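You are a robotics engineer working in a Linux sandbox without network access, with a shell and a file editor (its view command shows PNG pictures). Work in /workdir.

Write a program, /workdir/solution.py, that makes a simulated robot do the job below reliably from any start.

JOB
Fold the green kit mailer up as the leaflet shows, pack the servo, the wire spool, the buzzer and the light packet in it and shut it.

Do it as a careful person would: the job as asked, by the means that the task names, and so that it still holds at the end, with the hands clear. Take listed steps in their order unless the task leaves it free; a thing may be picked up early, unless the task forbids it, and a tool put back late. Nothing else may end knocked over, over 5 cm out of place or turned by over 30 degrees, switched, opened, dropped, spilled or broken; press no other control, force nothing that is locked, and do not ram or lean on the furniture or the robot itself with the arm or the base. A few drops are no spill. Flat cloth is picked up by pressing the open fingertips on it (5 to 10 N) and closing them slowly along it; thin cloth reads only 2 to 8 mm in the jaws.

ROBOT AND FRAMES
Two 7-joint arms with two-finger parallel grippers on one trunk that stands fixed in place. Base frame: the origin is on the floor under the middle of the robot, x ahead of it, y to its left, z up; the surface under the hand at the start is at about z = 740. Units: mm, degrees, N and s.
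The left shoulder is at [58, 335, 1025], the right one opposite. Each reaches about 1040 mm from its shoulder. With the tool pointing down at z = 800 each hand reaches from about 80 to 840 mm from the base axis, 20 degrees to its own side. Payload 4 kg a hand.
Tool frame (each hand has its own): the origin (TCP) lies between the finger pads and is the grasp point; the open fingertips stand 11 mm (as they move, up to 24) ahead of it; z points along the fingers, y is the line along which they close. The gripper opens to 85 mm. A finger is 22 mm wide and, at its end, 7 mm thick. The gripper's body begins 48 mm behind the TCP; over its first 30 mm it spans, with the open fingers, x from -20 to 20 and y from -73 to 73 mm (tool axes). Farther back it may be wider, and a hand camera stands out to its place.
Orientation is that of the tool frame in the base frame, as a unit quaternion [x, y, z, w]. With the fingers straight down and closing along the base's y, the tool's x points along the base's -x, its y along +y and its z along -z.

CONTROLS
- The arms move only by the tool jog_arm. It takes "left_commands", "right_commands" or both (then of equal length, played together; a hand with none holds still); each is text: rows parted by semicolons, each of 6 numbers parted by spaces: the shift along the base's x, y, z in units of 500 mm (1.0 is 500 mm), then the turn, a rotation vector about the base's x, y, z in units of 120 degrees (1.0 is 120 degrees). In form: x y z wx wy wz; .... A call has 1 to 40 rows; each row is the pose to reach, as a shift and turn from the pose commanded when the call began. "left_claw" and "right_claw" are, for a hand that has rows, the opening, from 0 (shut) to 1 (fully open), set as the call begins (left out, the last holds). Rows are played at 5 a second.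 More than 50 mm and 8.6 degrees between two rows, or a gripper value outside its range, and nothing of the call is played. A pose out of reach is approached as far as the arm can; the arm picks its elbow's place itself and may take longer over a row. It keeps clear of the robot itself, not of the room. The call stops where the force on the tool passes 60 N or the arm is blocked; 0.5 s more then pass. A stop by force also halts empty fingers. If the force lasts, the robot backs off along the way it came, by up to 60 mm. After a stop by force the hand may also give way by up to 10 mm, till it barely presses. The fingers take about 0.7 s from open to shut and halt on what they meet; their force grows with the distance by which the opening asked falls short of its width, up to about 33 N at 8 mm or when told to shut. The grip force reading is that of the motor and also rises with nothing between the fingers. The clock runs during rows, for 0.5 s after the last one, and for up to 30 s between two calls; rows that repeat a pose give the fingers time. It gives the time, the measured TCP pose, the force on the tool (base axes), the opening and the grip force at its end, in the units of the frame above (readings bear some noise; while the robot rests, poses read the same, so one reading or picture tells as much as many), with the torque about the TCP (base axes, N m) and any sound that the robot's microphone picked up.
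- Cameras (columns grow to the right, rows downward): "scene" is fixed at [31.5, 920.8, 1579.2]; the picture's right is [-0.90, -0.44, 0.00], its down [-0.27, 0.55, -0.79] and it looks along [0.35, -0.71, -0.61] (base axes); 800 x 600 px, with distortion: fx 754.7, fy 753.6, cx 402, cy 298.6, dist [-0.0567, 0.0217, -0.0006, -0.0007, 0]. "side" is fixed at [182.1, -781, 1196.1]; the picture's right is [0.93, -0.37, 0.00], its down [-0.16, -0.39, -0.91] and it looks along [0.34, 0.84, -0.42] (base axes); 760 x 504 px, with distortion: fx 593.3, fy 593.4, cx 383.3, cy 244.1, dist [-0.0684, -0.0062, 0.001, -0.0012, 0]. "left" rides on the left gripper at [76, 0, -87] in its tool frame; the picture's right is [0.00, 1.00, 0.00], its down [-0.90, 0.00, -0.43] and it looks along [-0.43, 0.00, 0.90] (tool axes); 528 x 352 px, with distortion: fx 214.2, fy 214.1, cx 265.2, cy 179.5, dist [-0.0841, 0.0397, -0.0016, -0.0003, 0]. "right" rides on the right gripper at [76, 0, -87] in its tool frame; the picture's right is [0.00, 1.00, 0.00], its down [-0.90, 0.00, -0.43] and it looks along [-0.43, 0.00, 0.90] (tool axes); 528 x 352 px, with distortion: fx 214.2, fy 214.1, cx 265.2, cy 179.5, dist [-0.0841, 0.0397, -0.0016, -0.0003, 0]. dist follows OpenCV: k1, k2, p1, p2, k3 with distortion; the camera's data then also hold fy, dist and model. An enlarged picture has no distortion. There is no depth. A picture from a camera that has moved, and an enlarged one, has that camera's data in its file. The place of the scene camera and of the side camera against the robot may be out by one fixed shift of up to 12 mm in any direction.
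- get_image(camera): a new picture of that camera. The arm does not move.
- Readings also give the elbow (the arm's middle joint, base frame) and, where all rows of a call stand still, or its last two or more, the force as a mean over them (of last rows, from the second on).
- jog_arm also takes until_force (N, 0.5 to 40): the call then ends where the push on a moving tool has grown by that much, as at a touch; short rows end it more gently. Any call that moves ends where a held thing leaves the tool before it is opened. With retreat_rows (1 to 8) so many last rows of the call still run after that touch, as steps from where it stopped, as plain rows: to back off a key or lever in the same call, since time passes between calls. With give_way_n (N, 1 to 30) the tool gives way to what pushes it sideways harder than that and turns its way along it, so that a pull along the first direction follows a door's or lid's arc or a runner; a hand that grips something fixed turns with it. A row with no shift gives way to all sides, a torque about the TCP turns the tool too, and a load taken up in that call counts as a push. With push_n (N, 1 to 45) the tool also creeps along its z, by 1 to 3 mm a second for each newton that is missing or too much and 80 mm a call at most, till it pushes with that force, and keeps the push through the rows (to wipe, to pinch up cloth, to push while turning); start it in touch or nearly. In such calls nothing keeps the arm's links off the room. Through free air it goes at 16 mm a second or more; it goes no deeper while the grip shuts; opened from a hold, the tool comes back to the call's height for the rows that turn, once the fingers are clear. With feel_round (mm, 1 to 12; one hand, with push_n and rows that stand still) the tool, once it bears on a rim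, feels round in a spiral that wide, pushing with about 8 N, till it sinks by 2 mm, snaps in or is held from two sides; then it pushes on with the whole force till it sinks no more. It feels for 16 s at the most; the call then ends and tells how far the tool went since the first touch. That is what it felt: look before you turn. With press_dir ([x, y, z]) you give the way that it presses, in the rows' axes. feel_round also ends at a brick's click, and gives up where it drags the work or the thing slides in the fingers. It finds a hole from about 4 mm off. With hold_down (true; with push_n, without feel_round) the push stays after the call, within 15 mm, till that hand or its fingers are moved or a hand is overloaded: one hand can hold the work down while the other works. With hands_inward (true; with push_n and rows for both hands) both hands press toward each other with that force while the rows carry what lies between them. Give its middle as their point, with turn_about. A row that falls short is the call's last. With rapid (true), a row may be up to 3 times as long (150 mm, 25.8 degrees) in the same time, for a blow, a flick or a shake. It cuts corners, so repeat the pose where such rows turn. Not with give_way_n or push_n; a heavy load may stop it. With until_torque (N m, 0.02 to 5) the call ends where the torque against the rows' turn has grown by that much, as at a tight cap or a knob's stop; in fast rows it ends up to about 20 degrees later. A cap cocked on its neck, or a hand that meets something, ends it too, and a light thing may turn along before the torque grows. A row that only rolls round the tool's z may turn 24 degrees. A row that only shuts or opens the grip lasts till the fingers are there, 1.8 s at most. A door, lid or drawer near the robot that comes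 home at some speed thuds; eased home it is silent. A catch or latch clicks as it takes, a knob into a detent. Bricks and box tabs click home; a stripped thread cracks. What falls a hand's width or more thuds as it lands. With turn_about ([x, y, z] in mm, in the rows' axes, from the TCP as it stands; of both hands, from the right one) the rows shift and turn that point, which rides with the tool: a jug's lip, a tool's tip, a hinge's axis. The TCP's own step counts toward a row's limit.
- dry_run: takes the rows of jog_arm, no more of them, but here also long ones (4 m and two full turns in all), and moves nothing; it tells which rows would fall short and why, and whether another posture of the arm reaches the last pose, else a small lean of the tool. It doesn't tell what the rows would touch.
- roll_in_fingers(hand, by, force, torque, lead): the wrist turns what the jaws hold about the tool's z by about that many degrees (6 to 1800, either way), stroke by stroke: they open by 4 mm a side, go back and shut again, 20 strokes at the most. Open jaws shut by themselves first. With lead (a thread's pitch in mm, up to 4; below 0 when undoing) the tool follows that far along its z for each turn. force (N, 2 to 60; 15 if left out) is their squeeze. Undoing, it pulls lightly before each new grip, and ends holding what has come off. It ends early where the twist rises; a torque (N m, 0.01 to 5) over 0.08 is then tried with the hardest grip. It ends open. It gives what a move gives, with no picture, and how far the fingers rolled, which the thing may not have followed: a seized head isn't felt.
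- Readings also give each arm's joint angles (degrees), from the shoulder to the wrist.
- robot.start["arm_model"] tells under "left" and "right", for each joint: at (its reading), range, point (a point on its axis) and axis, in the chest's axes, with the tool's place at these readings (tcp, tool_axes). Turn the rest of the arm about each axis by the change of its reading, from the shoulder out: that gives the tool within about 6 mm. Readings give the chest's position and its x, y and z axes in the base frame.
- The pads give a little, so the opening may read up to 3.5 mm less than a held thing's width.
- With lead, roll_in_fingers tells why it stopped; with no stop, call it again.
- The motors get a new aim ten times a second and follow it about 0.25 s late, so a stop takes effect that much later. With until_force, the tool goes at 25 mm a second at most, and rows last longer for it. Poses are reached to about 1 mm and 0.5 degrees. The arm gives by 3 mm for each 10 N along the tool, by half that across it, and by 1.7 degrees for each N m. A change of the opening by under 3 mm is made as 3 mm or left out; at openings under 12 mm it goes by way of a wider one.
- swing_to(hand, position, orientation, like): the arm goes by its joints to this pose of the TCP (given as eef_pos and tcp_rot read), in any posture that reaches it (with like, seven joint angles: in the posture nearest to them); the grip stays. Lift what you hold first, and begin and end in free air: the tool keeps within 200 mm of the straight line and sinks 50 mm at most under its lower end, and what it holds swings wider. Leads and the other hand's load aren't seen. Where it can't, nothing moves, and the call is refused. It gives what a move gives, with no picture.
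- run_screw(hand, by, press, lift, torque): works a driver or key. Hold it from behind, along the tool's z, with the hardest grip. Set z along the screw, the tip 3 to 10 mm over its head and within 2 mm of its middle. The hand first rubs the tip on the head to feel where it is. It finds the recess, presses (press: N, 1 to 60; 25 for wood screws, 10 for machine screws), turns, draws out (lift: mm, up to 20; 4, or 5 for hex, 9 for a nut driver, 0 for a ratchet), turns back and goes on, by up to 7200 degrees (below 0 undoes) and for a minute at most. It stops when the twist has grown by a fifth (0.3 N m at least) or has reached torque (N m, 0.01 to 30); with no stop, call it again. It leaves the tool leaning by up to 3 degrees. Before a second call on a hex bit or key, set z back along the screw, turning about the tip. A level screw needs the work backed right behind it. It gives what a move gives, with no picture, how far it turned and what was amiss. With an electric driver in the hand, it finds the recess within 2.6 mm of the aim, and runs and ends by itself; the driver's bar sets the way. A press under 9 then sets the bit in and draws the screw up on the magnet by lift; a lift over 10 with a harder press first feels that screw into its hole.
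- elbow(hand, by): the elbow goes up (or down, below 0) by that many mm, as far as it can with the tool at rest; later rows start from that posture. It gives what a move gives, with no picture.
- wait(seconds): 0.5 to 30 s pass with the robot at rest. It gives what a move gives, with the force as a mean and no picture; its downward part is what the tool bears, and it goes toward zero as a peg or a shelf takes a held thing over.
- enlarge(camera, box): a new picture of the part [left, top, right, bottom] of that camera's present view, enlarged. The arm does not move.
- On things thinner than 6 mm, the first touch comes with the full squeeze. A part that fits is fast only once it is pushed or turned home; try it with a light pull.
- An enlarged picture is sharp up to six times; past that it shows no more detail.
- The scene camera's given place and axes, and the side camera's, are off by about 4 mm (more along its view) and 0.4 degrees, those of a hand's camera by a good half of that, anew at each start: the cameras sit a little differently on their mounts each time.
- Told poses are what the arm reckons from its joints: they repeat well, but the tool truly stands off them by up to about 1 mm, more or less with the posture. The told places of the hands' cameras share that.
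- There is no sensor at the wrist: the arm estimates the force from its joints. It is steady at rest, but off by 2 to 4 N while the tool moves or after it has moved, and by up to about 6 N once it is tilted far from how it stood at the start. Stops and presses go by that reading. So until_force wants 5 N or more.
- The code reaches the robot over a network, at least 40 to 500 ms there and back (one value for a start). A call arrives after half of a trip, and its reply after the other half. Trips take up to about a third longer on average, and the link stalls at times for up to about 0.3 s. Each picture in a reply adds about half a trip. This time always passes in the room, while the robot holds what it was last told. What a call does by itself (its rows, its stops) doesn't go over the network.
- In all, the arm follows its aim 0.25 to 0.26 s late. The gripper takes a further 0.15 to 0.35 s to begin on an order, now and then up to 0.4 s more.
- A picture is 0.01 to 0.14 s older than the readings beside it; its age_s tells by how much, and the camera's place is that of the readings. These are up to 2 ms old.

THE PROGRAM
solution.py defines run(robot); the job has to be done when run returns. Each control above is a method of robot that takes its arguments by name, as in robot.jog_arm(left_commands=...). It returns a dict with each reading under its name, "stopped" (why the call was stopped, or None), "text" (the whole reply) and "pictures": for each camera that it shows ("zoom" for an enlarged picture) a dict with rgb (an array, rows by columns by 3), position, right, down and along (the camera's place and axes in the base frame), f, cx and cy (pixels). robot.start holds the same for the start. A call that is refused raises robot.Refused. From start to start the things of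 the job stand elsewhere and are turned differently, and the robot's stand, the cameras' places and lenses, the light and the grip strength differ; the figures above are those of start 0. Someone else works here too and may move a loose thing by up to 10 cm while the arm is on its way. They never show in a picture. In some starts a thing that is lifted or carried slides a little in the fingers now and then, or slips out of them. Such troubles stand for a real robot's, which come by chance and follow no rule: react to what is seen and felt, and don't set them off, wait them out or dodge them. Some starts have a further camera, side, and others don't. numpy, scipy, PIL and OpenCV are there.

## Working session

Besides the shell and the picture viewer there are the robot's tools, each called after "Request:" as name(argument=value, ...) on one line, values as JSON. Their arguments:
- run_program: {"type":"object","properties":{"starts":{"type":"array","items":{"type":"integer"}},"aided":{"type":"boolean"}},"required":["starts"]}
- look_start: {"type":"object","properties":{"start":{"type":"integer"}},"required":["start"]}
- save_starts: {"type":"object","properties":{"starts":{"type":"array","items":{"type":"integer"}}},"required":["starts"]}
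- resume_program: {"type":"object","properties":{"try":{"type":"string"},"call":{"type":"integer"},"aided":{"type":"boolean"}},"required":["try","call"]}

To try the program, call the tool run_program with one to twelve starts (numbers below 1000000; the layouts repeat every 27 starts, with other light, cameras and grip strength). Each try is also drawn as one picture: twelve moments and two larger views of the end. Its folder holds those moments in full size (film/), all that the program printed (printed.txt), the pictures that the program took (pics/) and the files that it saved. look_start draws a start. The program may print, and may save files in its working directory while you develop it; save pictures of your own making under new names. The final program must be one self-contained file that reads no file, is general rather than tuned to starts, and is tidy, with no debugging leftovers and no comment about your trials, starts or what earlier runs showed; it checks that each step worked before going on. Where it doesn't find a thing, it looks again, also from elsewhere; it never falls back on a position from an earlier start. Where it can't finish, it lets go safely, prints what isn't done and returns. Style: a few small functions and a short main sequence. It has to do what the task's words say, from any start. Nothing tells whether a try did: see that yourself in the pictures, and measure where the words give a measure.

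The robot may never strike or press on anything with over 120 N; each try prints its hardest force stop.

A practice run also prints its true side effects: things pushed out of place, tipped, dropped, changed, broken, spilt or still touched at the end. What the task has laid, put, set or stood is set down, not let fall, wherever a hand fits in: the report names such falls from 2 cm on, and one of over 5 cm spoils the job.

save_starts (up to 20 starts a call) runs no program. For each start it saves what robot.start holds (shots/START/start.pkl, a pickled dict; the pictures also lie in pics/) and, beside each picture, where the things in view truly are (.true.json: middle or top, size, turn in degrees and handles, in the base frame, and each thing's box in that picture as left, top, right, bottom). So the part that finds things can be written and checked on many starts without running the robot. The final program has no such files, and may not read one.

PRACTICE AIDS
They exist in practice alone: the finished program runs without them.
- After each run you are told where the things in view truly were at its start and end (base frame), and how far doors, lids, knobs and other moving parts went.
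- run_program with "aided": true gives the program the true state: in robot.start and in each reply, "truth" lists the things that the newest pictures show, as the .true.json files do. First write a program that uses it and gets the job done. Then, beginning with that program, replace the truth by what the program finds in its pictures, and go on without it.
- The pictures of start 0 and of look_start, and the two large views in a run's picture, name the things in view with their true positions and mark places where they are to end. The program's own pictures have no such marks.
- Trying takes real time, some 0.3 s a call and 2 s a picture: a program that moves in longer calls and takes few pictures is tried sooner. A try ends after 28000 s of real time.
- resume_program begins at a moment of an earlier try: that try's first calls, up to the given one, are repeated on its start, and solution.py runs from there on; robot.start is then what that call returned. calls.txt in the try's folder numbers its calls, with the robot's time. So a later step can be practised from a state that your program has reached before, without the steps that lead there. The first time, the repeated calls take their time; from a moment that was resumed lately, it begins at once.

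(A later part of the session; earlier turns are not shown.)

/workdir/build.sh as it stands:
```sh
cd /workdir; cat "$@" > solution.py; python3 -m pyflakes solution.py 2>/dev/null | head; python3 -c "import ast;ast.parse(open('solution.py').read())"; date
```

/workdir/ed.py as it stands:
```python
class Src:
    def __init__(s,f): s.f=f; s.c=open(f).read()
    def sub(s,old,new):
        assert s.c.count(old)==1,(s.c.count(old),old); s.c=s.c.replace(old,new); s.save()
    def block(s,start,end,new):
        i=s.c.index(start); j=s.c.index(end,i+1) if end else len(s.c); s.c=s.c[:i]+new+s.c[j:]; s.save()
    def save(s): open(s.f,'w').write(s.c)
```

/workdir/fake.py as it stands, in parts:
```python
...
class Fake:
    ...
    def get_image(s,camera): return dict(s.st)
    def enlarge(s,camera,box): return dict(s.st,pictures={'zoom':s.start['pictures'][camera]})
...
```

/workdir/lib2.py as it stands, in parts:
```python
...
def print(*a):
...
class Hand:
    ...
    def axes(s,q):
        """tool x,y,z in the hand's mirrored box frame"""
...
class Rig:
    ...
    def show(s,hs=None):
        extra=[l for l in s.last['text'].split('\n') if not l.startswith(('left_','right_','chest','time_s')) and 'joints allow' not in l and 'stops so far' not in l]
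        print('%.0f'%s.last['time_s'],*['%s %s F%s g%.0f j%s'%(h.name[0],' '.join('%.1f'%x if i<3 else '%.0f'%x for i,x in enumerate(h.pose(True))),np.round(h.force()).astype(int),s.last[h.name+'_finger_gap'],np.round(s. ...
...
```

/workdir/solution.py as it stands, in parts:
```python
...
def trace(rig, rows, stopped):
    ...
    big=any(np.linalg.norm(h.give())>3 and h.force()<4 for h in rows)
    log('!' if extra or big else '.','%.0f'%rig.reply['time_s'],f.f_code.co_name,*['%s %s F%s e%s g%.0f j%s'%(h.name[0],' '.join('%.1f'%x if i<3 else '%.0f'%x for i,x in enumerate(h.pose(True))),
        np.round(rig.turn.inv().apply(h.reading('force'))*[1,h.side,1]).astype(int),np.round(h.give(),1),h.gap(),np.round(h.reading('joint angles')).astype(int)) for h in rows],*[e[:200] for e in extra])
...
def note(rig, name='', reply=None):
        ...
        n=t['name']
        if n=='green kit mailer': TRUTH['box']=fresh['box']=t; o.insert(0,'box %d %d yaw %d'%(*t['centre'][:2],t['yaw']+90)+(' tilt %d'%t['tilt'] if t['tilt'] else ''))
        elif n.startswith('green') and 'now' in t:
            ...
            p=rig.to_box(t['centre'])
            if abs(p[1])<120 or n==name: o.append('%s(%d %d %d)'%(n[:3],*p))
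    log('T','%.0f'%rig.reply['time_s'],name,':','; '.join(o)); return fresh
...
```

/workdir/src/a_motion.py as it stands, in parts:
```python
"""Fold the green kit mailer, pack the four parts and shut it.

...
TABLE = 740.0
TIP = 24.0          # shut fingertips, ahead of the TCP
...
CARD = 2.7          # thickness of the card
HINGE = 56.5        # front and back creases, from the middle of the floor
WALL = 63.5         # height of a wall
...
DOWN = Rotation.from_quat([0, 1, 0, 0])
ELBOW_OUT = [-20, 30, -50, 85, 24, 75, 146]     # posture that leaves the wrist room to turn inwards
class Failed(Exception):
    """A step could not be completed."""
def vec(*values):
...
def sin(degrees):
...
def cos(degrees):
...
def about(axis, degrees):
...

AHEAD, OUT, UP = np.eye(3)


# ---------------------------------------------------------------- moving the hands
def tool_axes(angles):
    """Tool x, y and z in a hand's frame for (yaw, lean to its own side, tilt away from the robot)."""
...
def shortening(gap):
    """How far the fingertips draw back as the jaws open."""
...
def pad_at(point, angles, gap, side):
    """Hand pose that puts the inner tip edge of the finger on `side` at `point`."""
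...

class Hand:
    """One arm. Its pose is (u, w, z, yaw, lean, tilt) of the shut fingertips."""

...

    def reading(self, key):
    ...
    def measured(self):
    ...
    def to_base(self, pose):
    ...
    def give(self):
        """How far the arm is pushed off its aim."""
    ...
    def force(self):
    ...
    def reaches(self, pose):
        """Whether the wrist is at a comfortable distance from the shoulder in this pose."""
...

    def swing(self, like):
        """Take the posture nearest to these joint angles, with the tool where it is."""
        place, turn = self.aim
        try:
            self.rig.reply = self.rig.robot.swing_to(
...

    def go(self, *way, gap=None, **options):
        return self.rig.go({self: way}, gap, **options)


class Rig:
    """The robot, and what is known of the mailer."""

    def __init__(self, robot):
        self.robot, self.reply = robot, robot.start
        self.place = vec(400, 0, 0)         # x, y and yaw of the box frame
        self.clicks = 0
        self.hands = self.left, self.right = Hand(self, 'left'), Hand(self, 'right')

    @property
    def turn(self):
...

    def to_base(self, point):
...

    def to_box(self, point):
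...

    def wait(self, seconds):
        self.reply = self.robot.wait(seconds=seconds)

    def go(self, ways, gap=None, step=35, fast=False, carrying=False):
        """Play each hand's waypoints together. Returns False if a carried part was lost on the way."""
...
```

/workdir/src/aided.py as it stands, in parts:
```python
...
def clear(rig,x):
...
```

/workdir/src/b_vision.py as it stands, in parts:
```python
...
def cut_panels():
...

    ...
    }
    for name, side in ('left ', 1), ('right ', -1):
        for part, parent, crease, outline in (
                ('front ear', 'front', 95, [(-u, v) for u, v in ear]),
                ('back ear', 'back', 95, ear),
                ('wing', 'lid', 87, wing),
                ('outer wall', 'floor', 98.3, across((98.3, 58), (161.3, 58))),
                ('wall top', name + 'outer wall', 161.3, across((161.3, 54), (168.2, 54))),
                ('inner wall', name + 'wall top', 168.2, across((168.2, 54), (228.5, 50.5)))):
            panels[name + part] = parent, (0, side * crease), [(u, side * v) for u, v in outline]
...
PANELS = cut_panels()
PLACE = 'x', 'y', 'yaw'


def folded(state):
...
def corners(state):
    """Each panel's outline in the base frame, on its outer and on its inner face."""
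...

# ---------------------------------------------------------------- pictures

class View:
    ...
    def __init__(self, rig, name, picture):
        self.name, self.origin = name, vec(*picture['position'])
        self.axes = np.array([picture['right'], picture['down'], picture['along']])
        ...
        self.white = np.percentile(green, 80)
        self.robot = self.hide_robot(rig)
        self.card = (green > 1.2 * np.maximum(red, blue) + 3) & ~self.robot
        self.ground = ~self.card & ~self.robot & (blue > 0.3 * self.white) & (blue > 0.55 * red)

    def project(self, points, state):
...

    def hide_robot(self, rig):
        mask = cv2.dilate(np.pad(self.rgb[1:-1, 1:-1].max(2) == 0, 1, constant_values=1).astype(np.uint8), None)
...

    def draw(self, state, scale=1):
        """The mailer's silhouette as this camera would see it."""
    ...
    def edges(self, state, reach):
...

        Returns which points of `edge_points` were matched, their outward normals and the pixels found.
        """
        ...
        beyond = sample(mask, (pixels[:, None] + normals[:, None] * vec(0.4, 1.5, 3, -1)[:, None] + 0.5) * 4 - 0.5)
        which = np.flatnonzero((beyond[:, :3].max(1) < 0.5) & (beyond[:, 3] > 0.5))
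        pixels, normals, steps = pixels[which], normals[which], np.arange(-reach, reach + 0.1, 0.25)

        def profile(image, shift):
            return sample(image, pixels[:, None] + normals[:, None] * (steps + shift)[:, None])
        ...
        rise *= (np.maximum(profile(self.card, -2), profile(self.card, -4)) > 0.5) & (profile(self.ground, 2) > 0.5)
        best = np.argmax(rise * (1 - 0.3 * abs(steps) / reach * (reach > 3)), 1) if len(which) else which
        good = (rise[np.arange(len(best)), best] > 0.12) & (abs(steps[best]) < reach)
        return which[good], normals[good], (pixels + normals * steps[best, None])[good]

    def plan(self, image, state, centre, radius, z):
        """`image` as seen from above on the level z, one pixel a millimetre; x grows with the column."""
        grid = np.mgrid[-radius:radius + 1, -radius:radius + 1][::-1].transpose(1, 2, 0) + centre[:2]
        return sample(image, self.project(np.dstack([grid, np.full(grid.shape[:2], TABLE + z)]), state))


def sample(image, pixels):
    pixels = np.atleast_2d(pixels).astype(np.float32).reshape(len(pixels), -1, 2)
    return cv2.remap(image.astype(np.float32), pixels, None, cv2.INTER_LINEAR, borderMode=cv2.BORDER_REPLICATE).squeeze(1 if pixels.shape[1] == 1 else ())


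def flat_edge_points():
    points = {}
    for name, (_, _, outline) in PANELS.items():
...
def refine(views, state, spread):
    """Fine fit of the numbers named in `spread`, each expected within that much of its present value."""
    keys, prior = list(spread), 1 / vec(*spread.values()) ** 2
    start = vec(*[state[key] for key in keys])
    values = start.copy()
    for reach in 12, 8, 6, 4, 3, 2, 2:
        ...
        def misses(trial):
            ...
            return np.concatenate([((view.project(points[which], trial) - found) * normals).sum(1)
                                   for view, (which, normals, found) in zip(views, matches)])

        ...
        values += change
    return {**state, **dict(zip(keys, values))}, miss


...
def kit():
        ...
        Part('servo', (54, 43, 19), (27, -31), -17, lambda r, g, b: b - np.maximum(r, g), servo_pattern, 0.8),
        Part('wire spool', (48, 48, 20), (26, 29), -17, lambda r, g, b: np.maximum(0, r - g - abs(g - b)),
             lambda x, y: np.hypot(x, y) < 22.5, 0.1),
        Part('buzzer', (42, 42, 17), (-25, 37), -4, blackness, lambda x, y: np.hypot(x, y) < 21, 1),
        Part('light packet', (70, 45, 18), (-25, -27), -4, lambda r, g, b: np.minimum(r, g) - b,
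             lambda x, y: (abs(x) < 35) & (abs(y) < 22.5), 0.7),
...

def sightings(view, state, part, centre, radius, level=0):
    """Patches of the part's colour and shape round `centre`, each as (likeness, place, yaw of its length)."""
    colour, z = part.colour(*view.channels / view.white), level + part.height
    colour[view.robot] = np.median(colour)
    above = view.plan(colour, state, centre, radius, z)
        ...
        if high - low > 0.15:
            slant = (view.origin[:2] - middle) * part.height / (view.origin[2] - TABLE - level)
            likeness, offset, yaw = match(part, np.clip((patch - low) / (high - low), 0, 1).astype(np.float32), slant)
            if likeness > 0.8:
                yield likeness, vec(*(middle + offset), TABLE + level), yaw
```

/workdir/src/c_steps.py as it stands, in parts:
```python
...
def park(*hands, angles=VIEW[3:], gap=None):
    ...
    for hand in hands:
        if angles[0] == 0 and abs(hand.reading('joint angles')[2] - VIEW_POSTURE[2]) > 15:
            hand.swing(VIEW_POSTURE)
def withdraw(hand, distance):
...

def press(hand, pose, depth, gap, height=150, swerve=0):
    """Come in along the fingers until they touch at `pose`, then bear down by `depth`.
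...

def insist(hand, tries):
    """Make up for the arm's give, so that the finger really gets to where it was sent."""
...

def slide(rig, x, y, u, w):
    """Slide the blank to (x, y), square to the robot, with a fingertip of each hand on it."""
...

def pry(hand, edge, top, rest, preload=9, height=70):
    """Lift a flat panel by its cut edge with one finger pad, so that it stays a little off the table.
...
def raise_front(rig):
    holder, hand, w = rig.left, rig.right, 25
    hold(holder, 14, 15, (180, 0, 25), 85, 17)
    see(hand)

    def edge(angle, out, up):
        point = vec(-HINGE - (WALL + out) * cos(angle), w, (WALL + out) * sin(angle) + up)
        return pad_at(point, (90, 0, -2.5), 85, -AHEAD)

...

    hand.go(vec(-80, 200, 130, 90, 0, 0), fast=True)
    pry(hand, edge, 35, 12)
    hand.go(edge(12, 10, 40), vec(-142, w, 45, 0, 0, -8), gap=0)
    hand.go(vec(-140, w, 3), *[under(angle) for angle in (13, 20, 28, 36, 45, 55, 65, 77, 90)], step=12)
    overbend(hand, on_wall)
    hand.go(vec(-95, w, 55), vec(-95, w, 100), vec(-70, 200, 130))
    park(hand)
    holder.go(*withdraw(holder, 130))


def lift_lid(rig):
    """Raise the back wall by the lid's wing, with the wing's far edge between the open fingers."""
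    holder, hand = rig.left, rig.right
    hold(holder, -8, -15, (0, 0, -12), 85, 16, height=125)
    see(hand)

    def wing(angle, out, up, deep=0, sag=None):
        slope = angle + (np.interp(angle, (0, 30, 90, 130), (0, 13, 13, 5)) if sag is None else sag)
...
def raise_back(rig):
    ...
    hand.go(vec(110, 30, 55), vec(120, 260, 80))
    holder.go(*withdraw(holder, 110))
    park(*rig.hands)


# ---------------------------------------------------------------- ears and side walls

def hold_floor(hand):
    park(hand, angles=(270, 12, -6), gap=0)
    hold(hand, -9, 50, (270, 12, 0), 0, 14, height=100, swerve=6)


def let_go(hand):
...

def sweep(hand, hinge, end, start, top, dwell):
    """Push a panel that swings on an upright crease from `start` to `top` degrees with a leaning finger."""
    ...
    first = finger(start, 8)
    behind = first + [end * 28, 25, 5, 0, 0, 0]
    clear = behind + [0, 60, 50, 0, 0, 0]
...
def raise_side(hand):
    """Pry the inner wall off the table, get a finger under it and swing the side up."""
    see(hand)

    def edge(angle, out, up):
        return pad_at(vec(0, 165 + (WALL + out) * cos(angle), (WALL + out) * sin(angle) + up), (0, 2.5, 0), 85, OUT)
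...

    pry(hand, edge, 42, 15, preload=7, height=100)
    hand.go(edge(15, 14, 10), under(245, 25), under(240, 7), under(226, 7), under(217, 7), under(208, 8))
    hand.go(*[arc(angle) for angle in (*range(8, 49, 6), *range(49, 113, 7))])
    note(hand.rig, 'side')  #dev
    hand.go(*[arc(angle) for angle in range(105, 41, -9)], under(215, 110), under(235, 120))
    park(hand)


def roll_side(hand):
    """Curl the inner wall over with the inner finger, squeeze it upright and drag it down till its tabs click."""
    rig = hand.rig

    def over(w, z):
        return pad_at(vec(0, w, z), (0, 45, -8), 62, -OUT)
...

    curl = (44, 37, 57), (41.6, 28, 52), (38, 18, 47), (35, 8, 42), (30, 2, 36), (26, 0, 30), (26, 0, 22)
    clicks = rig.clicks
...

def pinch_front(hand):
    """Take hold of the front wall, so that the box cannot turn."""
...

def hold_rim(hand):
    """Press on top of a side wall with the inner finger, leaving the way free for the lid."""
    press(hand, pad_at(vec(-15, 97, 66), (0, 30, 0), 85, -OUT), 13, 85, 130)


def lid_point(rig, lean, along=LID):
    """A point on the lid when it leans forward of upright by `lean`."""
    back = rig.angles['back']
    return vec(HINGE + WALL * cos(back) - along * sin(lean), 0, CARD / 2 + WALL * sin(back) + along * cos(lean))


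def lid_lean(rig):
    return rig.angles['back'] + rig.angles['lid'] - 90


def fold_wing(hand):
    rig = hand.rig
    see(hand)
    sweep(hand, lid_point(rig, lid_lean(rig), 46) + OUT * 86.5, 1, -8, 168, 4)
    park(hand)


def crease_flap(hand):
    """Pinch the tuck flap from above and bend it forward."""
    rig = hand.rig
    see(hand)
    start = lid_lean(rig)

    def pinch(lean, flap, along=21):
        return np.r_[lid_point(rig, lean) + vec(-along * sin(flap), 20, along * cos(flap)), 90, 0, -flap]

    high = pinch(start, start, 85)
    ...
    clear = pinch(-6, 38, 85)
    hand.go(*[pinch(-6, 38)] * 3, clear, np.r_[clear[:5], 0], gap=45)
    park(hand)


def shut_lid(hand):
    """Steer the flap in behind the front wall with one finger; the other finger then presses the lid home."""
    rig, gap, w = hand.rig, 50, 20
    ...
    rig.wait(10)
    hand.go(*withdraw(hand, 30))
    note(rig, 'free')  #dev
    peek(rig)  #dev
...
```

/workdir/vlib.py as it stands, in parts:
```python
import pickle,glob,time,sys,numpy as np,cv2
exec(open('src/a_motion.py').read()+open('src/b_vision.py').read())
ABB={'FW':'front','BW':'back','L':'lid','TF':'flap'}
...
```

```bash
cd /workdir && mkdir -p old && cp -r src old/src_aided && python3 - <<'E'
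from ed import Src
import re
# ---------------- motion
s=Src('src/a_motion.py')
s.block("    def go(self, *way, gap=None","class Rig:",'''    def go(self, *way, gap=None, **options):
        return self.rig.go({self: way}, gap, **options)

    def angle(self, panel):
        """The fold of a panel on this hand's side of the mailer."""
        return self.rig.state[self.name + '_' + panel]

    def expect(self, loose=True, **angles):
        self.rig.expect(loose, **{self.name + '_' + panel: angle for panel, angle in angles.items()})


''')
s.block("        self.place = vec(400, 0, 0) ","    @property",'''        self.place = BENCH                  # x, y and yaw of the frame that the hands work in
        self.state = {**dict.fromkeys([*PANELS, *MOUNTS], 0.0), **dict(zip(PLACE, BENCH))}
        self.loose = set()                  # creases whose angle has to be read from the pictures
        self.parts, self.overview = kit(), []
        self.holder, self.clicks = None, 0
        self.hands = self.left, self.right = Hand(self, 'left'), Hand(self, 'right')

''')
s.sub('''    def wait(self, seconds):''','''    def expect(self, loose=True, **angles):
        """Note the angles at which creases should now rest."""
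        self.state.update(angles)
        self.loose = self.loose | set(angles) if loose else self.loose - set(angles)

    def wait(self, seconds):''')
s.sub('''AHEAD, OUT, UP = np.eye(3)
''','''AHEAD, OUT, UP = np.eye(3)
BENCH = vec(450, 0, 0)      # where both hands reach all round the box
''')
s.sub('''class Hand:''','''def finger_balls(gap):
    """Balls that cover the fingers, each as (x, y, distance behind the shut tips, radius)."""
    def blend(back, near, far):
        return np.interp(back, (20, 86), (near, far))

    return [(0, side * blend(back, gap / 2 + 3, gap / 6 + 42), back + blend(back, shortening(gap), 0), blend(back, 15, 26))
            for side in (-1, 1) for back in range(12, 90, 8)]


WRIST_BALLS = [(80, 0, 111, 30), *[(0, 0, back, 50) for back in range(140, 380, 25)]]


class Hand:''')
# ---------------- vision
s=Src('src/b_vision.py')
for n in ('front ear','back ear','outer wall','wall top','inner wall'): s.c=s.c.replace("'%s'"%n,"'%s'"%n.replace(' ','_'))
s.sub("('left ', 1), ('right ', -1)","('left_', 1), ('right_', -1)")
s.sub("PLACE = 'x', 'y', 'yaw'\n","PLACE = 'x', 'y', 'yaw'\nMOUNTS = [(name, k) for name in ('left', 'right') for k in range(6)]     # shift and turn of each hand's camera\n")
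s.sub("        self.robot = self.hide_robot(rig)\n        self.card = (green > 1.2 * np.maximum(red, blue) + 3) & ~self.robot\n",
"""        self.robot = self.covered(rig) & (np.ptp(self.channels, axis=0) < 0.15 * self.white)
        self.robot |= cv2.dilate(np.pad(self.rgb[1:-1, 1:-1].max(2) == 0, 1, constant_values=1) * 1.0, None) > 0
        self.card = (green > 1.2 * np.maximum(red, blue) + 3) & ~self.robot
""")
s.block("    def hide_robot(self, rig):","    def draw(",'''    def covered(self, rig):
        """Where the fingers and the other arm may show."""
        mask = np.zeros(self.rgb.shape[:2], np.uint8)
        for hand in rig.hands:
            place, turn = hand.measured()
            for x, y, back, radius in finger_balls(hand.gap()) + WRIST_BALLS * (hand.name != self.name):
                centre = place + turn.apply([x, y, TIP - back])
                depth = (centre - self.origin) @ self.axes[2]
                if depth > radius * 1.5:
                    pixel = self.project(centre, rig.state).astype(int)
                    cv2.circle(mask, pixel.tolist(), int(self.lens[0, 0] * radius / depth) + 3, 1, -1)
        return mask > 0

''')
s.sub('''        Returns which points of `edge_points` were matched, their outward normals and the pixels found.''',
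'''        Returns which of the `edge_points` were matched, their outward normals, the pixels found, and how many
        points were in sight.''')
s.sub("(beyond[:, 3] > 0.5))","(beyond[:, 3] > 0.5)\n                               & (sample(self.robot, pixels + normals * 2) < 0.5))\n        if not len(which):\n            return which, normals[which], pixels[which], 0")
s.sub(", 1) if len(which) else which",", 1)")
s.sub("(pixels + normals * steps[best, None])[good]","(pixels + normals * steps[best, None])[good], len(which)")
s.block("def sample(image, pixels):","def flat_edge_points",'''def sample(image, pixels):
    grid = pixels.astype(np.float32).reshape(len(pixels), -1, 2)
    values = cv2.remap(image.astype(np.float32), grid, None, cv2.INTER_LINEAR, borderMode=cv2.BORDER_REPLICATE)
    return values.reshape(pixels.shape[:-1] + image.shape[2:])


''')
s.sub('''    """Fine fit of the numbers named in `spread`, each expected within that much of its present value."""''',
'''    """Fine fit of the numbers named in `spread`, each expected within that much of its present value.

    Returns the new state, and the share of its outline that the views bear out.
    """''')
s.sub("(which, normals, found) in zip","(which, normals, found, _) in zip")
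s.sub("    return {**state, **dict(zip(keys, values))}, miss\n","    return {**state, **dict(zip(keys, values))}, np.sum(abs(miss) < 1.2) / max(60, sum(m[3] for m in matches))\n")
s.sub("part, centre, radius, level=0):","part, centre, radius):")
s.sub("    colour, z = part.colour(*view.channels / view.white), level + part.height\n","    colour, z = part.colour(*view.channels / view.white), part.height\n")
s.sub("TABLE - level)","TABLE)")
s.sub('''            if likeness > 0.8:
                yield likeness, vec(*(middle + offset), TABLE + level), yaw
''','''            yield likeness, vec(*(middle + offset), TABLE), yaw
''')
s.c+='''

# ---------------------------------------------------------------- looking

def look(hand):
    rig = hand.rig
    reply = rig.robot.get_image(camera=hand.name)
    keep(rig, hand.name, reply)  #dev
    return View(rig, hand.name, reply['pictures'][hand.name])


def fit(rig, views):
    """Bring the mailer's place and folds into line with the views."""
    loose = [panel for panel in PANELS if panel in rig.loose]
    spread = {'x': 8, 'y': 8, 'yaw': 3, **dict.fromkeys(loose, 4)}

    def searched(state, keys, steps):
        return refine(views, search(views, state, keys, steps), spread)

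    best = refine(views, rig.state, spread)
    best = max(best, searched(best[0], loose, (20, 8, 4)), key=lambda found: found[1])
    for turn in 0, -30, 30:
        if best[1] < 0.6:
            moved, _ = searched({**rig.state, 'yaw': rig.state['yaw'] + turn}, PLACE, (24, 12, 6, 3))
            best = max(best, searched(moved, loose, (20, 8, 4)), key=lambda found: found[1])
    compare(rig, *best)  #dev
    if best[1] < 0.4:
        raise Failed('the mailer is not seen')
    rig.state = best[0]


def see(*hands):
    """Look at the mailer, and work in its frame as it now lies."""
    rig = hands[0].rig
    fit(rig, [look(hand) for hand in hands])
    rig.place = vec(*[rig.state[key] for key in PLACE])


def spot(rig, views, part, centre, radius, least=0.9):
    """Look for a part within `radius` of `centre`. Returns whether it was seen."""
    found = [seen for view in views for seen in sightings(view, rig.state, part, centre, radius)]
    likeness, place, yaw = max(found, key=lambda seen: seen[0], default=(0, None, None))
    compare_part(part, likeness, place, yaw)  #dev
    if likeness > least:
        part.place, part.yaw = place, yaw
    return likeness > least
'''
s.save()

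# ---------------- steps
s=Src('src/c_steps.py')
s.sub('''def press(hand,''','''def let_go(rig):
    """Take the holding hand away, tilted clear of the lid."""
    hand, rig.holder = rig.holder, None
    if hand:
        now = hand.pose(actual=True)
        along = tool_axes(now[3:])[2]
        hand.go(now[:3] - along * 6, *[now - np.r_[along * far + AHEAD * 12, 0, 0, 6] for far in (60, 105)])
        park(hand)


def retreat(rig):
    """Let go of everything and get both hands clear."""
    rig.holder = None
    for hand in sorted(rig.hands, key=lambda hand: hand.force()):
        hand.aim = hand.measured()
        now = hand.pose()
        if now[1] < 250 or now[2] < 150:
            hand.go(now, now, now, gap=hand.gap() + 14)
            hand.go(*withdraw(hand, 110))
        park(hand)


def press(hand,''')
s.sub('''def insist(hand''','''def see_held(hand):
    """Look at the mailer once the other hand has it, which is only right if the mailer has stayed put."""
    before = hand.rig.place
    see(hand)
    if np.linalg.norm(hand.rig.place - before) > 15:
        raise Failed('the mailer has moved')


def insist(hand''')
s.block("def slide(rig","def pry(",'''def slide(rig, x, u, w):
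    """Slide the mailer to x, square before the robot, with a fingertip of each hand on its flat sides."""
    hands = rig.hands
    above = vec(u, w, max(hand.pose()[2] for hand in hands), 0, 0, 12)
    rig.go({hand: (above, above, vec(u, w, 30), vec(u, w, 30)) for hand in hands}, gap=0, fast=True)
    rig.go({hand: [vec(u, w, z) for z in (14, 6, -2, -2)] for hand in hands})
    shift, turn = rig.to_box(vec(x, 0, TABLE)) * 1.18, -rig.place[2] * 1.18     # the fingers creep on the card
    parts = np.linspace(0, 1, int(max(abs(turn) / 2, np.linalg.norm(shift) / 9)) + 2)[1:]

    def finger(hand, part):
        turned = turn * part ** 1.5
        point = shift * part + about('z', turned).apply([u, w * hand.side, -2])
        return np.r_[point * [1, hand.side, 1], hand.side * turned]

    rig.go({hand: [finger(hand, part) for part in (*parts, 1)] for hand in hands})
    rig.go({hand: (finger(hand, 1)[:3] + UP * 10, finger(hand, 1)[:3] + UP * 74) for hand in hands})
    rig.place = vec(x, 0, 0)
    rig.state.update(zip(PLACE, rig.place))
    park(*hands)
    see(*hands)
    return np.all(abs(rig.place - [x, 0, 0]) < [15, 20, 4])


''')
s.sub('''    holder, hand, w = rig.left, rig.right, 25
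    hold(holder, 14, 15, (180, 0, 25), 85, 17)
    see(hand)
''','''    holder, hand, w = rig.left, rig.right, 25
    hold(holder, 14, 15, (180, 0, 25), 85, 17)
    see_held(hand)
    rig.expect(front=rig.state['front'])
''')
s.sub('''    hand.go(vec(-80, 200, 130, 90, 0, 0), fast=True)
    pry(hand, edge, 35, 12)
    hand.go(edge(12, 10, 40), vec(-142, w, 45, 0, 0, -8), gap=0)
''','''    if rig.state['front'] < 12:
        hand.go(vec(-80, 200, 130, 90, 0, 0), fast=True)
        pry(hand, edge, 35, 12)
        hand.go(edge(12, 10, 40), vec(-142, w, 45, 0, 0, -8), gap=0)
    else:
        hand.go(vec(-142, 200, 130, 0, 0, -8), vec(-142, w, 100), vec(-142, w, 45), gap=0)
''')
s.sub('''    park(hand)
    holder.go(*withdraw(holder, 130))
''','''    park(hand)
    holder.go(*withdraw(holder, 130))
    rig.expect(front=90, left_front_ear=-27, right_front_ear=-27)
    see(hand)
    return rig.state['front'] > 70
''')
s.sub('''    hold(holder, -8, -15, (0, 0, -12), 85, 16, height=125)
    see(hand)
''','''    hold(holder, -8, -15, (0, 0, -12), 85, 16, height=125)
    see_held(hand)
    rig.expect(back=rig.state['back'], lid=rig.state['lid'])
''')
s.sub('''    lift_lid(rig)
    park(hand, gap=0)
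    see(hand)
''','''    if rig.state['back'] < 40:
        lift_lid(rig)
        park(hand, gap=0)
        rig.expect(back=58, lid=-8, flap=0, left_back_ear=-15, right_back_ear=-15)
    else:
        park(*rig.hands, gap=0)
        hold(holder, 0, 203, (270, 8, 0), 60, 16, height=100)
    see(hand)
    if rig.state['back'] < 40:
        raise Failed('the back wall does not stay up')
''')
s.sub('''    holder.go(*withdraw(holder, 110))
    park(*rig.hands)
''','''    holder.go(*withdraw(holder, 110))
    park(*rig.hands)
    rig.expect(back=91, lid=0, left_back_ear=-35, right_back_ear=-35)
    see(*rig.hands)
    return rig.state['back'] > 72


def centre(rig):
    """Bring the mailer out to where the hands reach its sides."""
    return np.all(abs(rig.place - BENCH) < [20, 20, 4]) or slide(rig, BENCH[0], -12, 195)
''')
s.block("def hold_floor(hand):","def sweep(",'''def work_side(hand):
    """See to it that the other hand holds the floor down, and look at the mailer."""
    rig, other = hand.rig, hand.rig.other(hand)
    if rig.holder is not other:
        let_go(rig)
        see(hand)
        park(other, angles=(270, 12, -6), gap=0)
        hold(other, -9, 50, (270, 12, 0), 0, 14, height=100, swerve=6)
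        rig.holder = other
        see_held(hand)


''')
s.sub("behind = first + [end * 28, 25, 5, 0, 0, 0]","behind = first + [end * 28, 25, 10, 0, 0, 0]")
s.sub('''    see(hand)
    for end in (-1, 1):
        sweep(hand, vec(end * 58.5, 95, 21), end, -42, 147, 3)
    park(hand)
''','''    work_side(hand)
    for end, ear in (-1, 'front_ear'), (1, 'back_ear'):
        if hand.angle(ear) < 50:
            sweep(hand, vec(end * 58.5, 95, 21), end, -42, 147, 3)
    park(hand)
    hand.expect(front_ear=83, back_ear=83)
    see(hand)
    return min(hand.angle('front_ear'), hand.angle('back_ear')) > 50
''')
s.sub('''swing the side up."""
    see(hand)
''','''swing the side up."""
    work_side(hand)
    hand.expect(outer_wall=hand.angle('outer_wall'), inner_wall=hand.angle('inner_wall'))
''')
s.sub('''    pry(hand, edge, 42, 15, preload=7, height=100)
    hand.go(edge(15, 14, 10), under(245, 25), under(240, 7), under(226, 7), under(217, 7), under(208, 8))
''','''    if hand.angle('outer_wall') < 8:
        pry(hand, edge, 42, 15, preload=7, height=100)
        hand.go(edge(15, 14, 10))
    hand.go(under(245, 25), under(240, 7), under(226, 7), under(217, 7), under(208, 8), gap=85)
''')
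s.sub('''under(215, 110), under(235, 120))
    park(hand)
''','''under(215, 110), under(235, 120))
    park(hand)
    hand.expect(outer_wall=43, wall_top=12, inner_wall=9)
    see(hand)
    return hand.angle('outer_wall') > 25
''')
s.block("    curl = (44","def pinch_front",'''    work_side(hand)
    clicks = rig.clicks
    hand.go(over(200, 130), over(200, 110), over(190, 88), gap=62)
    hand.go(over(150, 90), over(130, 98), over(110, 103), over(88, 104), over(68, 99), astride(47, 45, 62), step=12)
    for z, lean, gap in (44, 37, 57), (41.6, 28, 52), (38, 18, 47), (35, 8, 42), (30, 2, 36), (26, 0, 30), (26, 0, 22):
        hand.go(astride(z, lean, gap), astride(z, lean, gap), gap=gap)
    hand.go(*[astride(26, 0, 10)] * 5, gap=0)
    note(rig, 'squeezed')  #dev
    hand.go(astride(11, 0, 10), step=3)
    for _ in range(4):
        if rig.clicks < clicks + 2:
            hand.go(*[astride(10, 0, 10, tilt) for tilt in (-11, -14, -11, -8, -5, -2, -5, -8)])
            note(rig, 'dragged')  #dev
    hand.go(astride(25, 0, 10), step=5)
    hand.go(*[hand.pose()] * 4, gap=35)
    hand.go(*withdraw(hand, 75))
    if rig.clicks < clicks + 2:
        hand.go(*[vec(0, 94, 90)] * 4, gap=0)
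        hand.go(vec(0, 94, 70), *[vec(0, 94, 58)] * 3, step=4)
        note(rig, 'topped')  #dev
        hand.go(vec(0, 94, 110))
    park(hand)
    hand.expect(outer_wall=90, wall_top=90, inner_wall=90)
    see(hand)
    locked = rig.clicks > clicks and hand.angle('outer_wall') > 78
    if locked:
        hand.expect(False, outer_wall=90, wall_top=90, inner_wall=90, front_ear=90, back_ear=90)
    return locked


# ---------------------------------------------------------------- the parts

LOOK_IN = vec(-45, 70, 110, 90, 12, 0)      # the camera is over the open box
OBSTACLES = (vec(-60, -101, 0), vec(60, 101, 67)), (vec(45, -141, 66), vec(70, 141, 232))   # box and lid


def survey(rig):
    """Look the whole table over from above with both hands."""
    def way(hand, tilt):
        return vec(*hand.pose()[:2], 330), *[vec(10, 220, 330, 0, 0, tilt)] * 2

    rig.overview = []
    for tilt in 15, -15:
        rig.go({hand: way(hand, tilt) for hand in rig.hands}, gap=0, fast=True)
        rig.overview += [look(hand) for hand in rig.hands]


def spot_anywhere(rig, part):
    return spot(rig, rig.overview, part, vec(500, 0), (290, 590))


def find_all(rig):
    for hand in rig.hands:
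        if hand.reading('joint angles')[6] < 0:
            hand.swing(ELBOW_OUT, (vec(480, 260 * hand.side, 1020), DOWN))
    survey(rig)
    fit(rig, rig.overview)
    return all([spot_anywhere(rig, part) for part in rig.parts])


def walls_up(rig):
    return rig.state['back'] > 45


def in_box(rig, part):
    return walls_up(rig) and np.all(abs(rig.to_box(part.place)[:2]) < [HINGE, 95])


def find(hand, part):
    """Look for the part where it was last, in the box, and then all over the table."""
    rig = hand.rig
    u, w, _ = rig.to_box(part.place) * [1, hand.side, 1]
    stands = [(vec(u, w, 130, 0, 0, 0), part.place, 130, 0.9)]
    if walls_up(rig) and w < 220:
        stands = [(vec(min(u, 0), max(w, 150), 130, 0, 0, 0), part.place, 130, 0.9), (LOOK_IN, rig.place, 70, 0.84)]
    for pose, centre, radius, least in stands[::-1 if in_box(rig, part) else 1]:
        travel(hand, pose, 0 if pose is LOOK_IN else 85, pose[2])
        if spot(rig, [look(hand)], part, centre, radius, least):
            return
    park(hand)
    survey(rig)
    seen = spot_anywhere(rig, part)
    park(*rig.hands)
    raise Failed('the %s %s' % (part.name, 'has moved' if seen else 'is not seen'))


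def grip_pose(point, yaw, tilt):
    """Pose with the jaws along `yaw` and the hand tilted about that line."""
    angles = (about('z', yaw) * about('y', tilt)).as_euler('zyx', degrees=True)
    return np.r_[point, yaw + (angles[0] - yaw + 180) % 360 - 180, -angles[2], angles[1]]


def clear_of_box(pose, gap):
    x, y, z = tool_axes(pose[3:])
    balls = np.array(finger_balls(gap) + WRIST_BALLS)
    centres = pose[:3] + balls[:, :3] @ [x, y, -z]
    return all(np.all(np.linalg.norm(centres - np.clip(centres, low, high), axis=1) > balls[:, 3])
               for low, high in OBSTACLES)


def plan_grip(hand, part, any_way):
    """The grip that the part is packed with, or else any that is in reach, as (pose, tilt, width); or None."""
    rig = hand.rig
    point, inside = rig.to_box(part.place) * [1, hand.side, 1], in_box(rig, part)
    along = hand.side * (part.yaw - rig.place[2]) + 90
    ways = [(yaw, part.length) for yaw in (0, 90, 45, 135)] if part.round else [(along, part.length)]
    ways += [(along + 90, part.width)] * (any_way and not part.round)
    for tilt in (0, 14, -14, 24, -24, 35, -35) if any_way else [part.tilt]:
        for yaw, width in ways:
            low = 4 + 11 * abs(sin(tilt)) - shortening(width) + CARD * inside
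            pose = grip_pose(point + UP * low, (yaw + 30) % 180 - 30, tilt)
            if inside:
                free = abs(pose[3]) < 30 and abs(point[1]) < 46 and point[0] < 20 - part.tilt
            else:
                free = not walls_up(rig) or clear_of_box(pose, width + 20)
            if free and hand.reaches(pose):
                return pose, tilt, width
    return None


def grasp(hand, part, any_way):
    """Close the fingers on a part, after a last look from close by. Returns the grip as from `plan_grip`."""
    rig = hand.rig
    inside, grip = in_box(rig, part), plan_grip(hand, part, any_way)
    if grip:
        opening, expected = grip[2] + (12 if inside else 20), part.place
        above = grip[0] - np.r_[tool_axes(grip[0][3:])[2] * 60, 0, 0, 0]
        travel(hand, above, opening, 110)
        if not inside and spot(rig, [look(hand)], part, expected, 130):
            grip = np.linalg.norm(part.place - expected) < 15 and plan_grip(hand, part, any_way)
    if not grip:
        raise Failed('the %s cannot be gripped where it lies' % part.name)
    pose = grip[0]
    hand.go(*[pose - np.r_[tool_axes(pose[3:])[2] * far, 0, 0, 0] for far in (42, 22, 9, 0, 0)])
    hand.go(*[pose] * 4, gap=part.width - 14)
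    if not part.width - 10 < hand.gap() < grip[2] + 8:
        raise Failed('the fingers missed the %s' % part.name)
    return grip


def carry(hand, part, target, any_way=False):
    """Pick a part up and set it down at `target` (u, w) with the jaws along w.

    The part travels low, and rises only to pass the rim of the box.
    """
    rig = hand.rig
    outside, inwards = not in_box(rig, part), target[1] < 95
    start, tilt, _ = grasp(hand, part, any_way)
    held, low = hand.gap(), 38
    end = grip_pose(vec(*target, start[2] + CARD * (outside and inwards) + 0.3), 0, tilt)
    over = np.r_[(end[:3] - tool_axes(end[3:])[2] * 20 * inwards)[:2], 78 if inwards and outside else low, end[3:]]
    way = [vec(start[0], max(start[1], 220), low)] * int(outside and walls_up(rig))
    if inwards and outside:
        way += [np.r_[over[0], max(start[1], 220), low, end[3:]], vec(over[0], 185, low), vec(over[0], 165, over[2])]
    kept = hand.go(start[:3] + UP * 10, vec(*start[:2], low), *way, over, over, carrying=True)
    kept = kept and hand.gap() > held - 16 and hand.go(end[:3] + UP * 25, end[:3] + UP * 8, end, end, carrying=True)
    now = hand.pose()
    part.place = rig.to_base(now[:3] * [1, hand.side, 0])
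    hand.go(now, now, now, gap=held + 9)
    hand.go(now[:3] + UP * 25, vec(*(over if kept else now)[:2], max(110, now[2] + 25)))
    note(rig, part.name)  #dev
    if not kept:
        raise Failed('the %s slipped' % part.name)


def set_aside(hand, part):
    """Move a part to a bare spot beside the mailer."""
    rig = hand.rig
    view = [view for view in rig.overview if view.name == hand.name][-1]

    def cost(place):
        patch = cv2.GaussianBlur(view.plan(view.rgb, rig.state, place, 48, 0), (0, 0), 3)
        crowded = any(np.linalg.norm(other.place - place) < 95 for other in rig.parts if other is not part)
        return np.ptp(patch, axis=(0, 1)).max() / view.white + crowded + np.linalg.norm(place - part.place) / 1500

    place = min((vec(x, y * hand.side, TABLE) for x in range(470, 651, 30) for y in (355, 395, 435)), key=cost)
    carry(hand, part, rig.to_box(place)[:2] * [1, hand.side], any_way=True)


def nearer_hand(rig, part):
    return rig.left if part.place[1] > 0 else rig.right


def make_room(rig, part):
    """Move a part out of the space that the mailer and the hands need."""
    def out_of_the_way():
        x, y, _ = part.place
        return abs(y) > (320 if x < 600 else 230) and plan_grip(hand, part, False)

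    hand = nearer_hand(rig, part)
    if not out_of_the_way():
        find(hand, part)
        set_aside(hand, part)
        find(hand, part)
    return out_of_the_way()


def square(rig):
    """Slide the flat blank to where both hands can raise its walls, no further out than it lay."""
    rig.place = vec(*[rig.state[key] for key in PLACE])
    nearest = min(faces[..., 0].min() for faces in corners(rig.state).values())
    return slide(rig, np.clip(nearest + 123, 325, 415), 0, 150)


def calibrate(rig):
    """Find how the hands' cameras sit on their mounts, from views of the flat blank from opposite sides."""
    views = [look(hand) for hand in rig.hands]
    for pose in (-10, 150, 110, 0, 0, 0), (30, 150, 260), (110, 150, 260, 180), (110, 150, 110):
        rig.go({hand: [vec(*pose)] * 3 for hand in rig.hands}, fast=True)
        views += [look(hand) for hand in rig.hands]
    park(rig.right)
    rig.state, share = refine(views, rig.state, {**dict.fromkeys(PLACE, 10),
                                                 **{key: 3 if key[1] < 3 else 0.4 for key in MOUNTS}})
    compare(rig, rig.state, share)  #dev
    rig.place = vec(*[rig.state[key] for key in PLACE])
    return share > 0.6


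def pack(rig, part):
    """Put a part in its place in the box, and see from above that it lies there."""
    let_go(rig)
    rig.expect(False, front=90, back=90)
    hand = nearer_hand(rig, part)
    see(hand)
    find(hand, part)
    if not in_box(rig, part) and not plan_grip(hand, part, False):
        set_aside(hand, part)
        find(hand, part)
    carry(hand, part, vec(*part.target) * [1, hand.side])
    find(hand, part)
    park(hand)
    return np.all(abs(rig.to_box(part.place)[:2] - part.target) < [6, 12])


# ---------------------------------------------------------------- the lid

''')
s.sub("    back = rig.angles['back']\n    return vec(HINGE + WALL * cos(back) - along * sin(lean), 0, CARD / 2 + WALL * sin(back) + along * cos(lean))",
      "    return vec(HINGE - along * sin(lean), 0, CARD / 2 + WALL + along * cos(lean))")
s.sub('''def lid_lean(rig):
    return rig.angles['back'] + rig.angles['lid'] - 90


''','')
s.sub("def lid_point(rig, lean","def lid_point(lean")
s.c=s.c.replace("lid_point(rig, ","lid_point(").replace("lid_lean(rig)","rig.state['lid']")
s.sub('''def hold_rim(hand):
    """Press on top of a side wall with the inner finger, leaving the way free for the lid."""
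    press(hand, pad_at(vec(-15, 97, 66), (0, 30, 0), 85, -OUT), 13, 85, 130)
''','''def work_lid(hand):
    """See to it that the other hand presses on top of a side wall, clear of the lid, and look at the mailer."""
    rig, other = hand.rig, hand.rig.other(hand)
    if rig.holder is not other:
        see(*rig.hands)
        press(other, pad_at(vec(-15, 97, 66), (0, 30, 0), 85, -OUT), 13, 85, 130)
        rig.holder = other
        see_held(hand)
''')
s.block("def fold_wing(hand):","def crease_flap",'''def fold_wing(hand):
    rig, holder = hand.rig, hand.rig.other(hand)
    see(*rig.hands)
    pinch_front(holder)
    see_held(hand)
    hand.expect(wing=92)
    sweep(hand, lid_point(rig.state['lid'], 46) + OUT * 86.5, 1, -8, 168, 4)
    park(hand)
    holder.go(*[holder.pose()] * 3, gap=30)
    holder.go(*withdraw(holder, 140))
    park(holder)
    see(*rig.hands)
    return hand.angle('wing') > 75


''')
s.sub('''    rig = hand.rig
    see(hand)
    start =''','''    rig = hand.rig
    work_lid(hand)
    start =''')
s.sub('''np.r_[clear[:5], 0], gap=45)
    park(hand)
''','''np.r_[clear[:5], 0], gap=45)
    park(hand)
    rig.expect(flap=41)
    see(hand)
    return rig.state['flap'] > 25
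''')
s.sub('''    see(hand)
    lean, flap = rig.state['lid'], 41
''','''    work_lid(hand)
    lean, flap = rig.state['lid'], rig.state['flap']
''')
s.block("    hand.go(*withdraw(hand, 30))\n    note(rig, 'free')",None,'''    hand.go(*withdraw(hand, 120))
    park(hand)
    let_go(rig)
    rig.wait(5)
    rig.expect(lid=90, flap=88)
    see(*rig.hands)
    peek(rig)  #dev
    return rig.state['lid'] > 84


# ---------------------------------------------------------------- the job

def attempt(rig, step, *arguments):
    """Make a step until its own check says that it has worked."""
    for _ in range(4):
        try:
            if step(*arguments):
                return True
            log('!', '%.0f' % rig.reply['time_s'], 'CHECK FAILED', step.__name__)  #dev
        except (Failed, rig.robot.Refused) as trouble:
            print('Trouble:', trouble)
            log('!', '%.0f' % rig.reply['time_s'], 'TROUBLE', step.__name__, trouble)  #dev
            retreat(rig)
    return False


def run(robot):
    rig = Rig(robot)
    begin(rig)  #dev
    left, right = rig.hands
    steps = [
        ('find the mailer and the parts', find_all, rig),
        *[('move the %s aside' % part.name, make_room, rig, part) for part in rig.parts],
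        ('square the blank', square, rig),
        ('measure the blank', calibrate, rig),
        ('raise the front wall', raise_front, rig),
        ('raise the back wall', raise_back, rig),
        ('centre the mailer', centre, rig),
        *[('fold the %s ears in' % hand.name, fold_ears, hand) for hand in (right, left)],
        *[('raise the %s side' % hand.name, raise_side, hand) for hand in (left, right)],
        *[('roll the %s side in' % hand.name, roll_side, hand) for hand in (right, left)],
        *[('pack the %s' % part.name, pack, rig, part) for part in rig.parts],
        *[('bend the %s wing' % hand.name, fold_wing, hand) for hand in (left, right)],
        ('bend the tuck flap', crease_flap, right),
        ('shut the lid', shut_lid, right),
    ]
    steps = select(rig, steps)  #dev
    for number, (what, step, *arguments) in enumerate(steps):
        checkpoint(rig, what)  #dev
        if not attempt(rig, step, *arguments):
            retreat(rig)
            print('Not done:', '; '.join(name for name, *_ in steps[number:]))
            return
    print('The mailer is folded, packed and shut.')
''')
s=Src('src/a_motion.py')
s.sub('''    def swing(self, like):
        """Take the posture nearest to these joint angles, with the tool where it is."""
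        place, turn = self.aim
''','''    def swing(self, like, to=None):
        """Take the posture nearest to these joint angles, with the tool where it is or at `to`."""
        place, turn = to or self.aim
''')
s=Src('src/b_vision.py')
s.sub('''        """`image` as seen from above on the level z, one pixel a millimetre; x grows with the column."""
        grid = np.mgrid[-radius:radius + 1, -radius:radius + 1][::-1].transpose(1, 2, 0) + centre[:2]
''','''        """`image` as seen from above on the level z, one pixel a millimetre; x grows with the column."""
        grid = np.dstack(np.meshgrid(*[np.arange(-half, half + 1) for half in np.broadcast_to(radius, 2)])) + centre[:2]
''')
E
cat > src/dev.py <<'E'
import pickle, time, sys
def log(*a): open('log.txt','a').write(' '.join(str(x) for x in a)+'\n')
def trace(rig, rows, stopped):
    f=sys._getframe(2)
    while f.f_code.co_name=='go': f=f.f_back
    extra=[l for l in rig.reply['text'].split('\n') if not l.startswith(('left_','right_','chest','time_s')) and 'joints allow' not in l and 'stops so far' not in l and l.strip()]
    big=any(np.linalg.norm(h.give())>3 and h.force()<4 for h in rows)
    log('!' if extra or big else '.','%.0f'%rig.reply['time_s'],f.f_code.co_name,*['%s %s F%s e%s g%.0f j%s'%(h.name[0],' '.join('%.1f'%x if i<3 else '%.0f'%x for i,x in enumerate(h.pose(True))),
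        np.round(rig.turn.inv().apply(h.reading('force'))*[1,h.side,1]).astype(int),np.round(h.give(),1),h.gap(),np.round(h.reading('joint angles')).astype(int)) for h in rows],*[e[:200] for e in extra])
ABB={'FW':'front','BW':'back','L':'lid','TF':'flap',**{s+a:n+p for s,n in (('L','left_'),('R','right_')) for a,p in (('FE','front_ear'),('BE','back_ear'),('LW','wing'),('OW','outer_wall'),('WT','wall_top'),('IW','inner_wall'))}}
FRESH={}; NOW=[0]; CALLS=[0]
def truth(reply):
    fresh={}
    for t in reply.get('truth') or []:
        n=t['name']
        if n=='green kit mailer': fresh['box']=t
        elif n.startswith('green') and 'now' in t: fresh[''.join(w[0] for w in n.split()[3:]).upper()]=t['now']
        elif n in ('servo','wire spool','buzzer','light packet'): fresh[n]=t
    return fresh
def note(rig, name=''):
    f=truth(rig.reply); o=[]
    for k,t in f.items():
        if k=='box': o.insert(0,'box %d %d yaw %d'%(*t['centre'][:2],t['yaw']+90)+(' tilt %d'%t['tilt'] if t['tilt'] else ''))
        elif k in ABB:
            if abs(t)>2: o.append('%s %.0f'%(k,t))
        elif k==name or abs(rig.to_box(t['centre'])[1])<120: o.append('%s(%d %d %d)'%(k[:3],*rig.to_box(t['centre'])))
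    if o: log('T','%.0f'%rig.reply['time_s'],name,':','; '.join(o))
COUNT=[0]
def keep(rig, name, reply, key=None):
    COUNT[0]+=1; p=dict(reply['pictures'][key or name]); fresh=truth(reply)
    if reply['time_s']-NOW[0]>3: FRESH.clear()
    FRESH.update(fresh); NOW[0]=reply['time_s']
    f=sys._getframe(1); names=[]
    while f: names.append(f.f_code.co_name); f=f.f_back
    step=names[names.index('attempt')-1] if 'attempt' in names else 'x'
    n='s%03d_%s_%s'%(COUNT[0],step,name[0])
    cv2.imwrite(n+'.jpg',p['rgb'][:,:,::-1])
    if not key: pickle.dump(dict(pic=p,truth=fresh,state=dict(rig.state),loose=set(rig.loose),tool={h.name:(h.measured()[0],h.measured()[1].as_matrix(),h.gap()) for h in rig.hands}),open(n+'.pkl','wb'))
def compare(rig, st, share):
    b=FRESH.get('box'); o='s%03d q%.2f (%.1f %.1f %.1f)'%(COUNT[0],share,st['x'],st['y'],st['yaw'])
    if b: o+=' err(%.1f %.1f %.1f)'%(st['x']-b['centre'][0],st['y']-b['centre'][1],st['yaw']-b['yaw']-90)
    o+=''.join(' %s%.0f'%(k,st[n])+('[%.0f]'%FRESH[k] if k in FRESH and abs(FRESH[k]-st[n])>3 else '') for k,n in ABB.items() if n in rig.loose)
    if sys._getframe(1).f_code.co_name=='calibrate': o+=' mounts '+str(np.round([st[k] for k in MOUNTS],2))
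    log('V','%.0f'%NOW[0],o)
def compare_part(part, likeness, place, yaw):
    t=FRESH.get(part.name); o='s%03d %s %.2f'%(COUNT[0],part.name[:3],likeness)
    if likeness:
        o+=' (%.0f %.0f %d)'%(*place[:2],yaw)
        if t: o+=' err%s'%np.round(place[:2]-t['centre'][:2]-(3.5*vec(-sin(t['yaw']),cos(t['yaw'])) if part.name=='servo' else 0),1)+('' if part.round else ' %d'%((yaw-t['yaw']+90)%180-90))
    log('P','%.0f'%NOW[0],o)
CAMS={}
def peek(rig, name='peek'):
    cam='side' if 'side' in CAMS else 'scene'
    if cam not in CAMS: return
    p=CAMS[cam]
    d=rig.to_base(vec(0,0,70))-p['position']; z=d@p['along']; u=p['cx']+p['f']*(d@p['right'])/z; v=p['cy']+p['f']*(d@p['down'])/z; w=190*p['f']/z; H,W=p['rgb'].shape[:2]
    box=[int(max(0,u-w)),int(max(0,v-w*H/W)),int(min(W,u+w)),int(min(H,v+w*H/W))]
    if box[2]-box[0]>30 and box[3]-box[1]>30: keep(rig,name,rig.robot.enlarge(camera=cam,box=box),'zoom')
class Counted:
    def __init__(s,r): s.r=r; s.Refused=r.Refused; s.start=r.start
    def __getattr__(s,n):
        def call(**k):
            CALLS[0]+=1; return getattr(s.r,n)(**k)
        return call
def begin(rig):
    CAMS.update(rig.robot.start.get('pictures') or {}); rig.robot=Counted(rig.robot)
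def checkpoint(rig, what):
    log('S','%.0f'%rig.reply['time_s'],'call',CALLS[0],what)
    pickle.dump(dict(state=rig.state,loose=rig.loose,place=rig.place,holder=rig.holder and rig.holder.name,clicks=rig.clicks,parts=[(p.place,p.yaw) for p in rig.parts],
        hands=[(h.aim[0],h.aim[1].as_quat(),h.yaw) for h in rig.hands],cams={k:{**{a:p[a] for a in ('position','right','down','along','f','cx','cy')},'rgb':p['rgb'].shape} for k,p in CAMS.items()}),open('c%03d.ck'%CALLS[0],'wb'))
def select(rig, steps): return steps
E
cat > b.sh <<'E'
cd /workdir; ./build.sh src/a_motion.py src/b_vision.py src/c_steps.py src/dev.py "$@"
E
chmod +x b.sh; ./b.sh; cat runs/044_start0/calls.txt | head -5 | cut -c1-150
```

```text
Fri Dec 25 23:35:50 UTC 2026
1 1.4 s jog_arm
2 1.9 s get_image
3 2.4 s get_image
4 5.3 s jog_arm
5 7.0 s jog_arm
```

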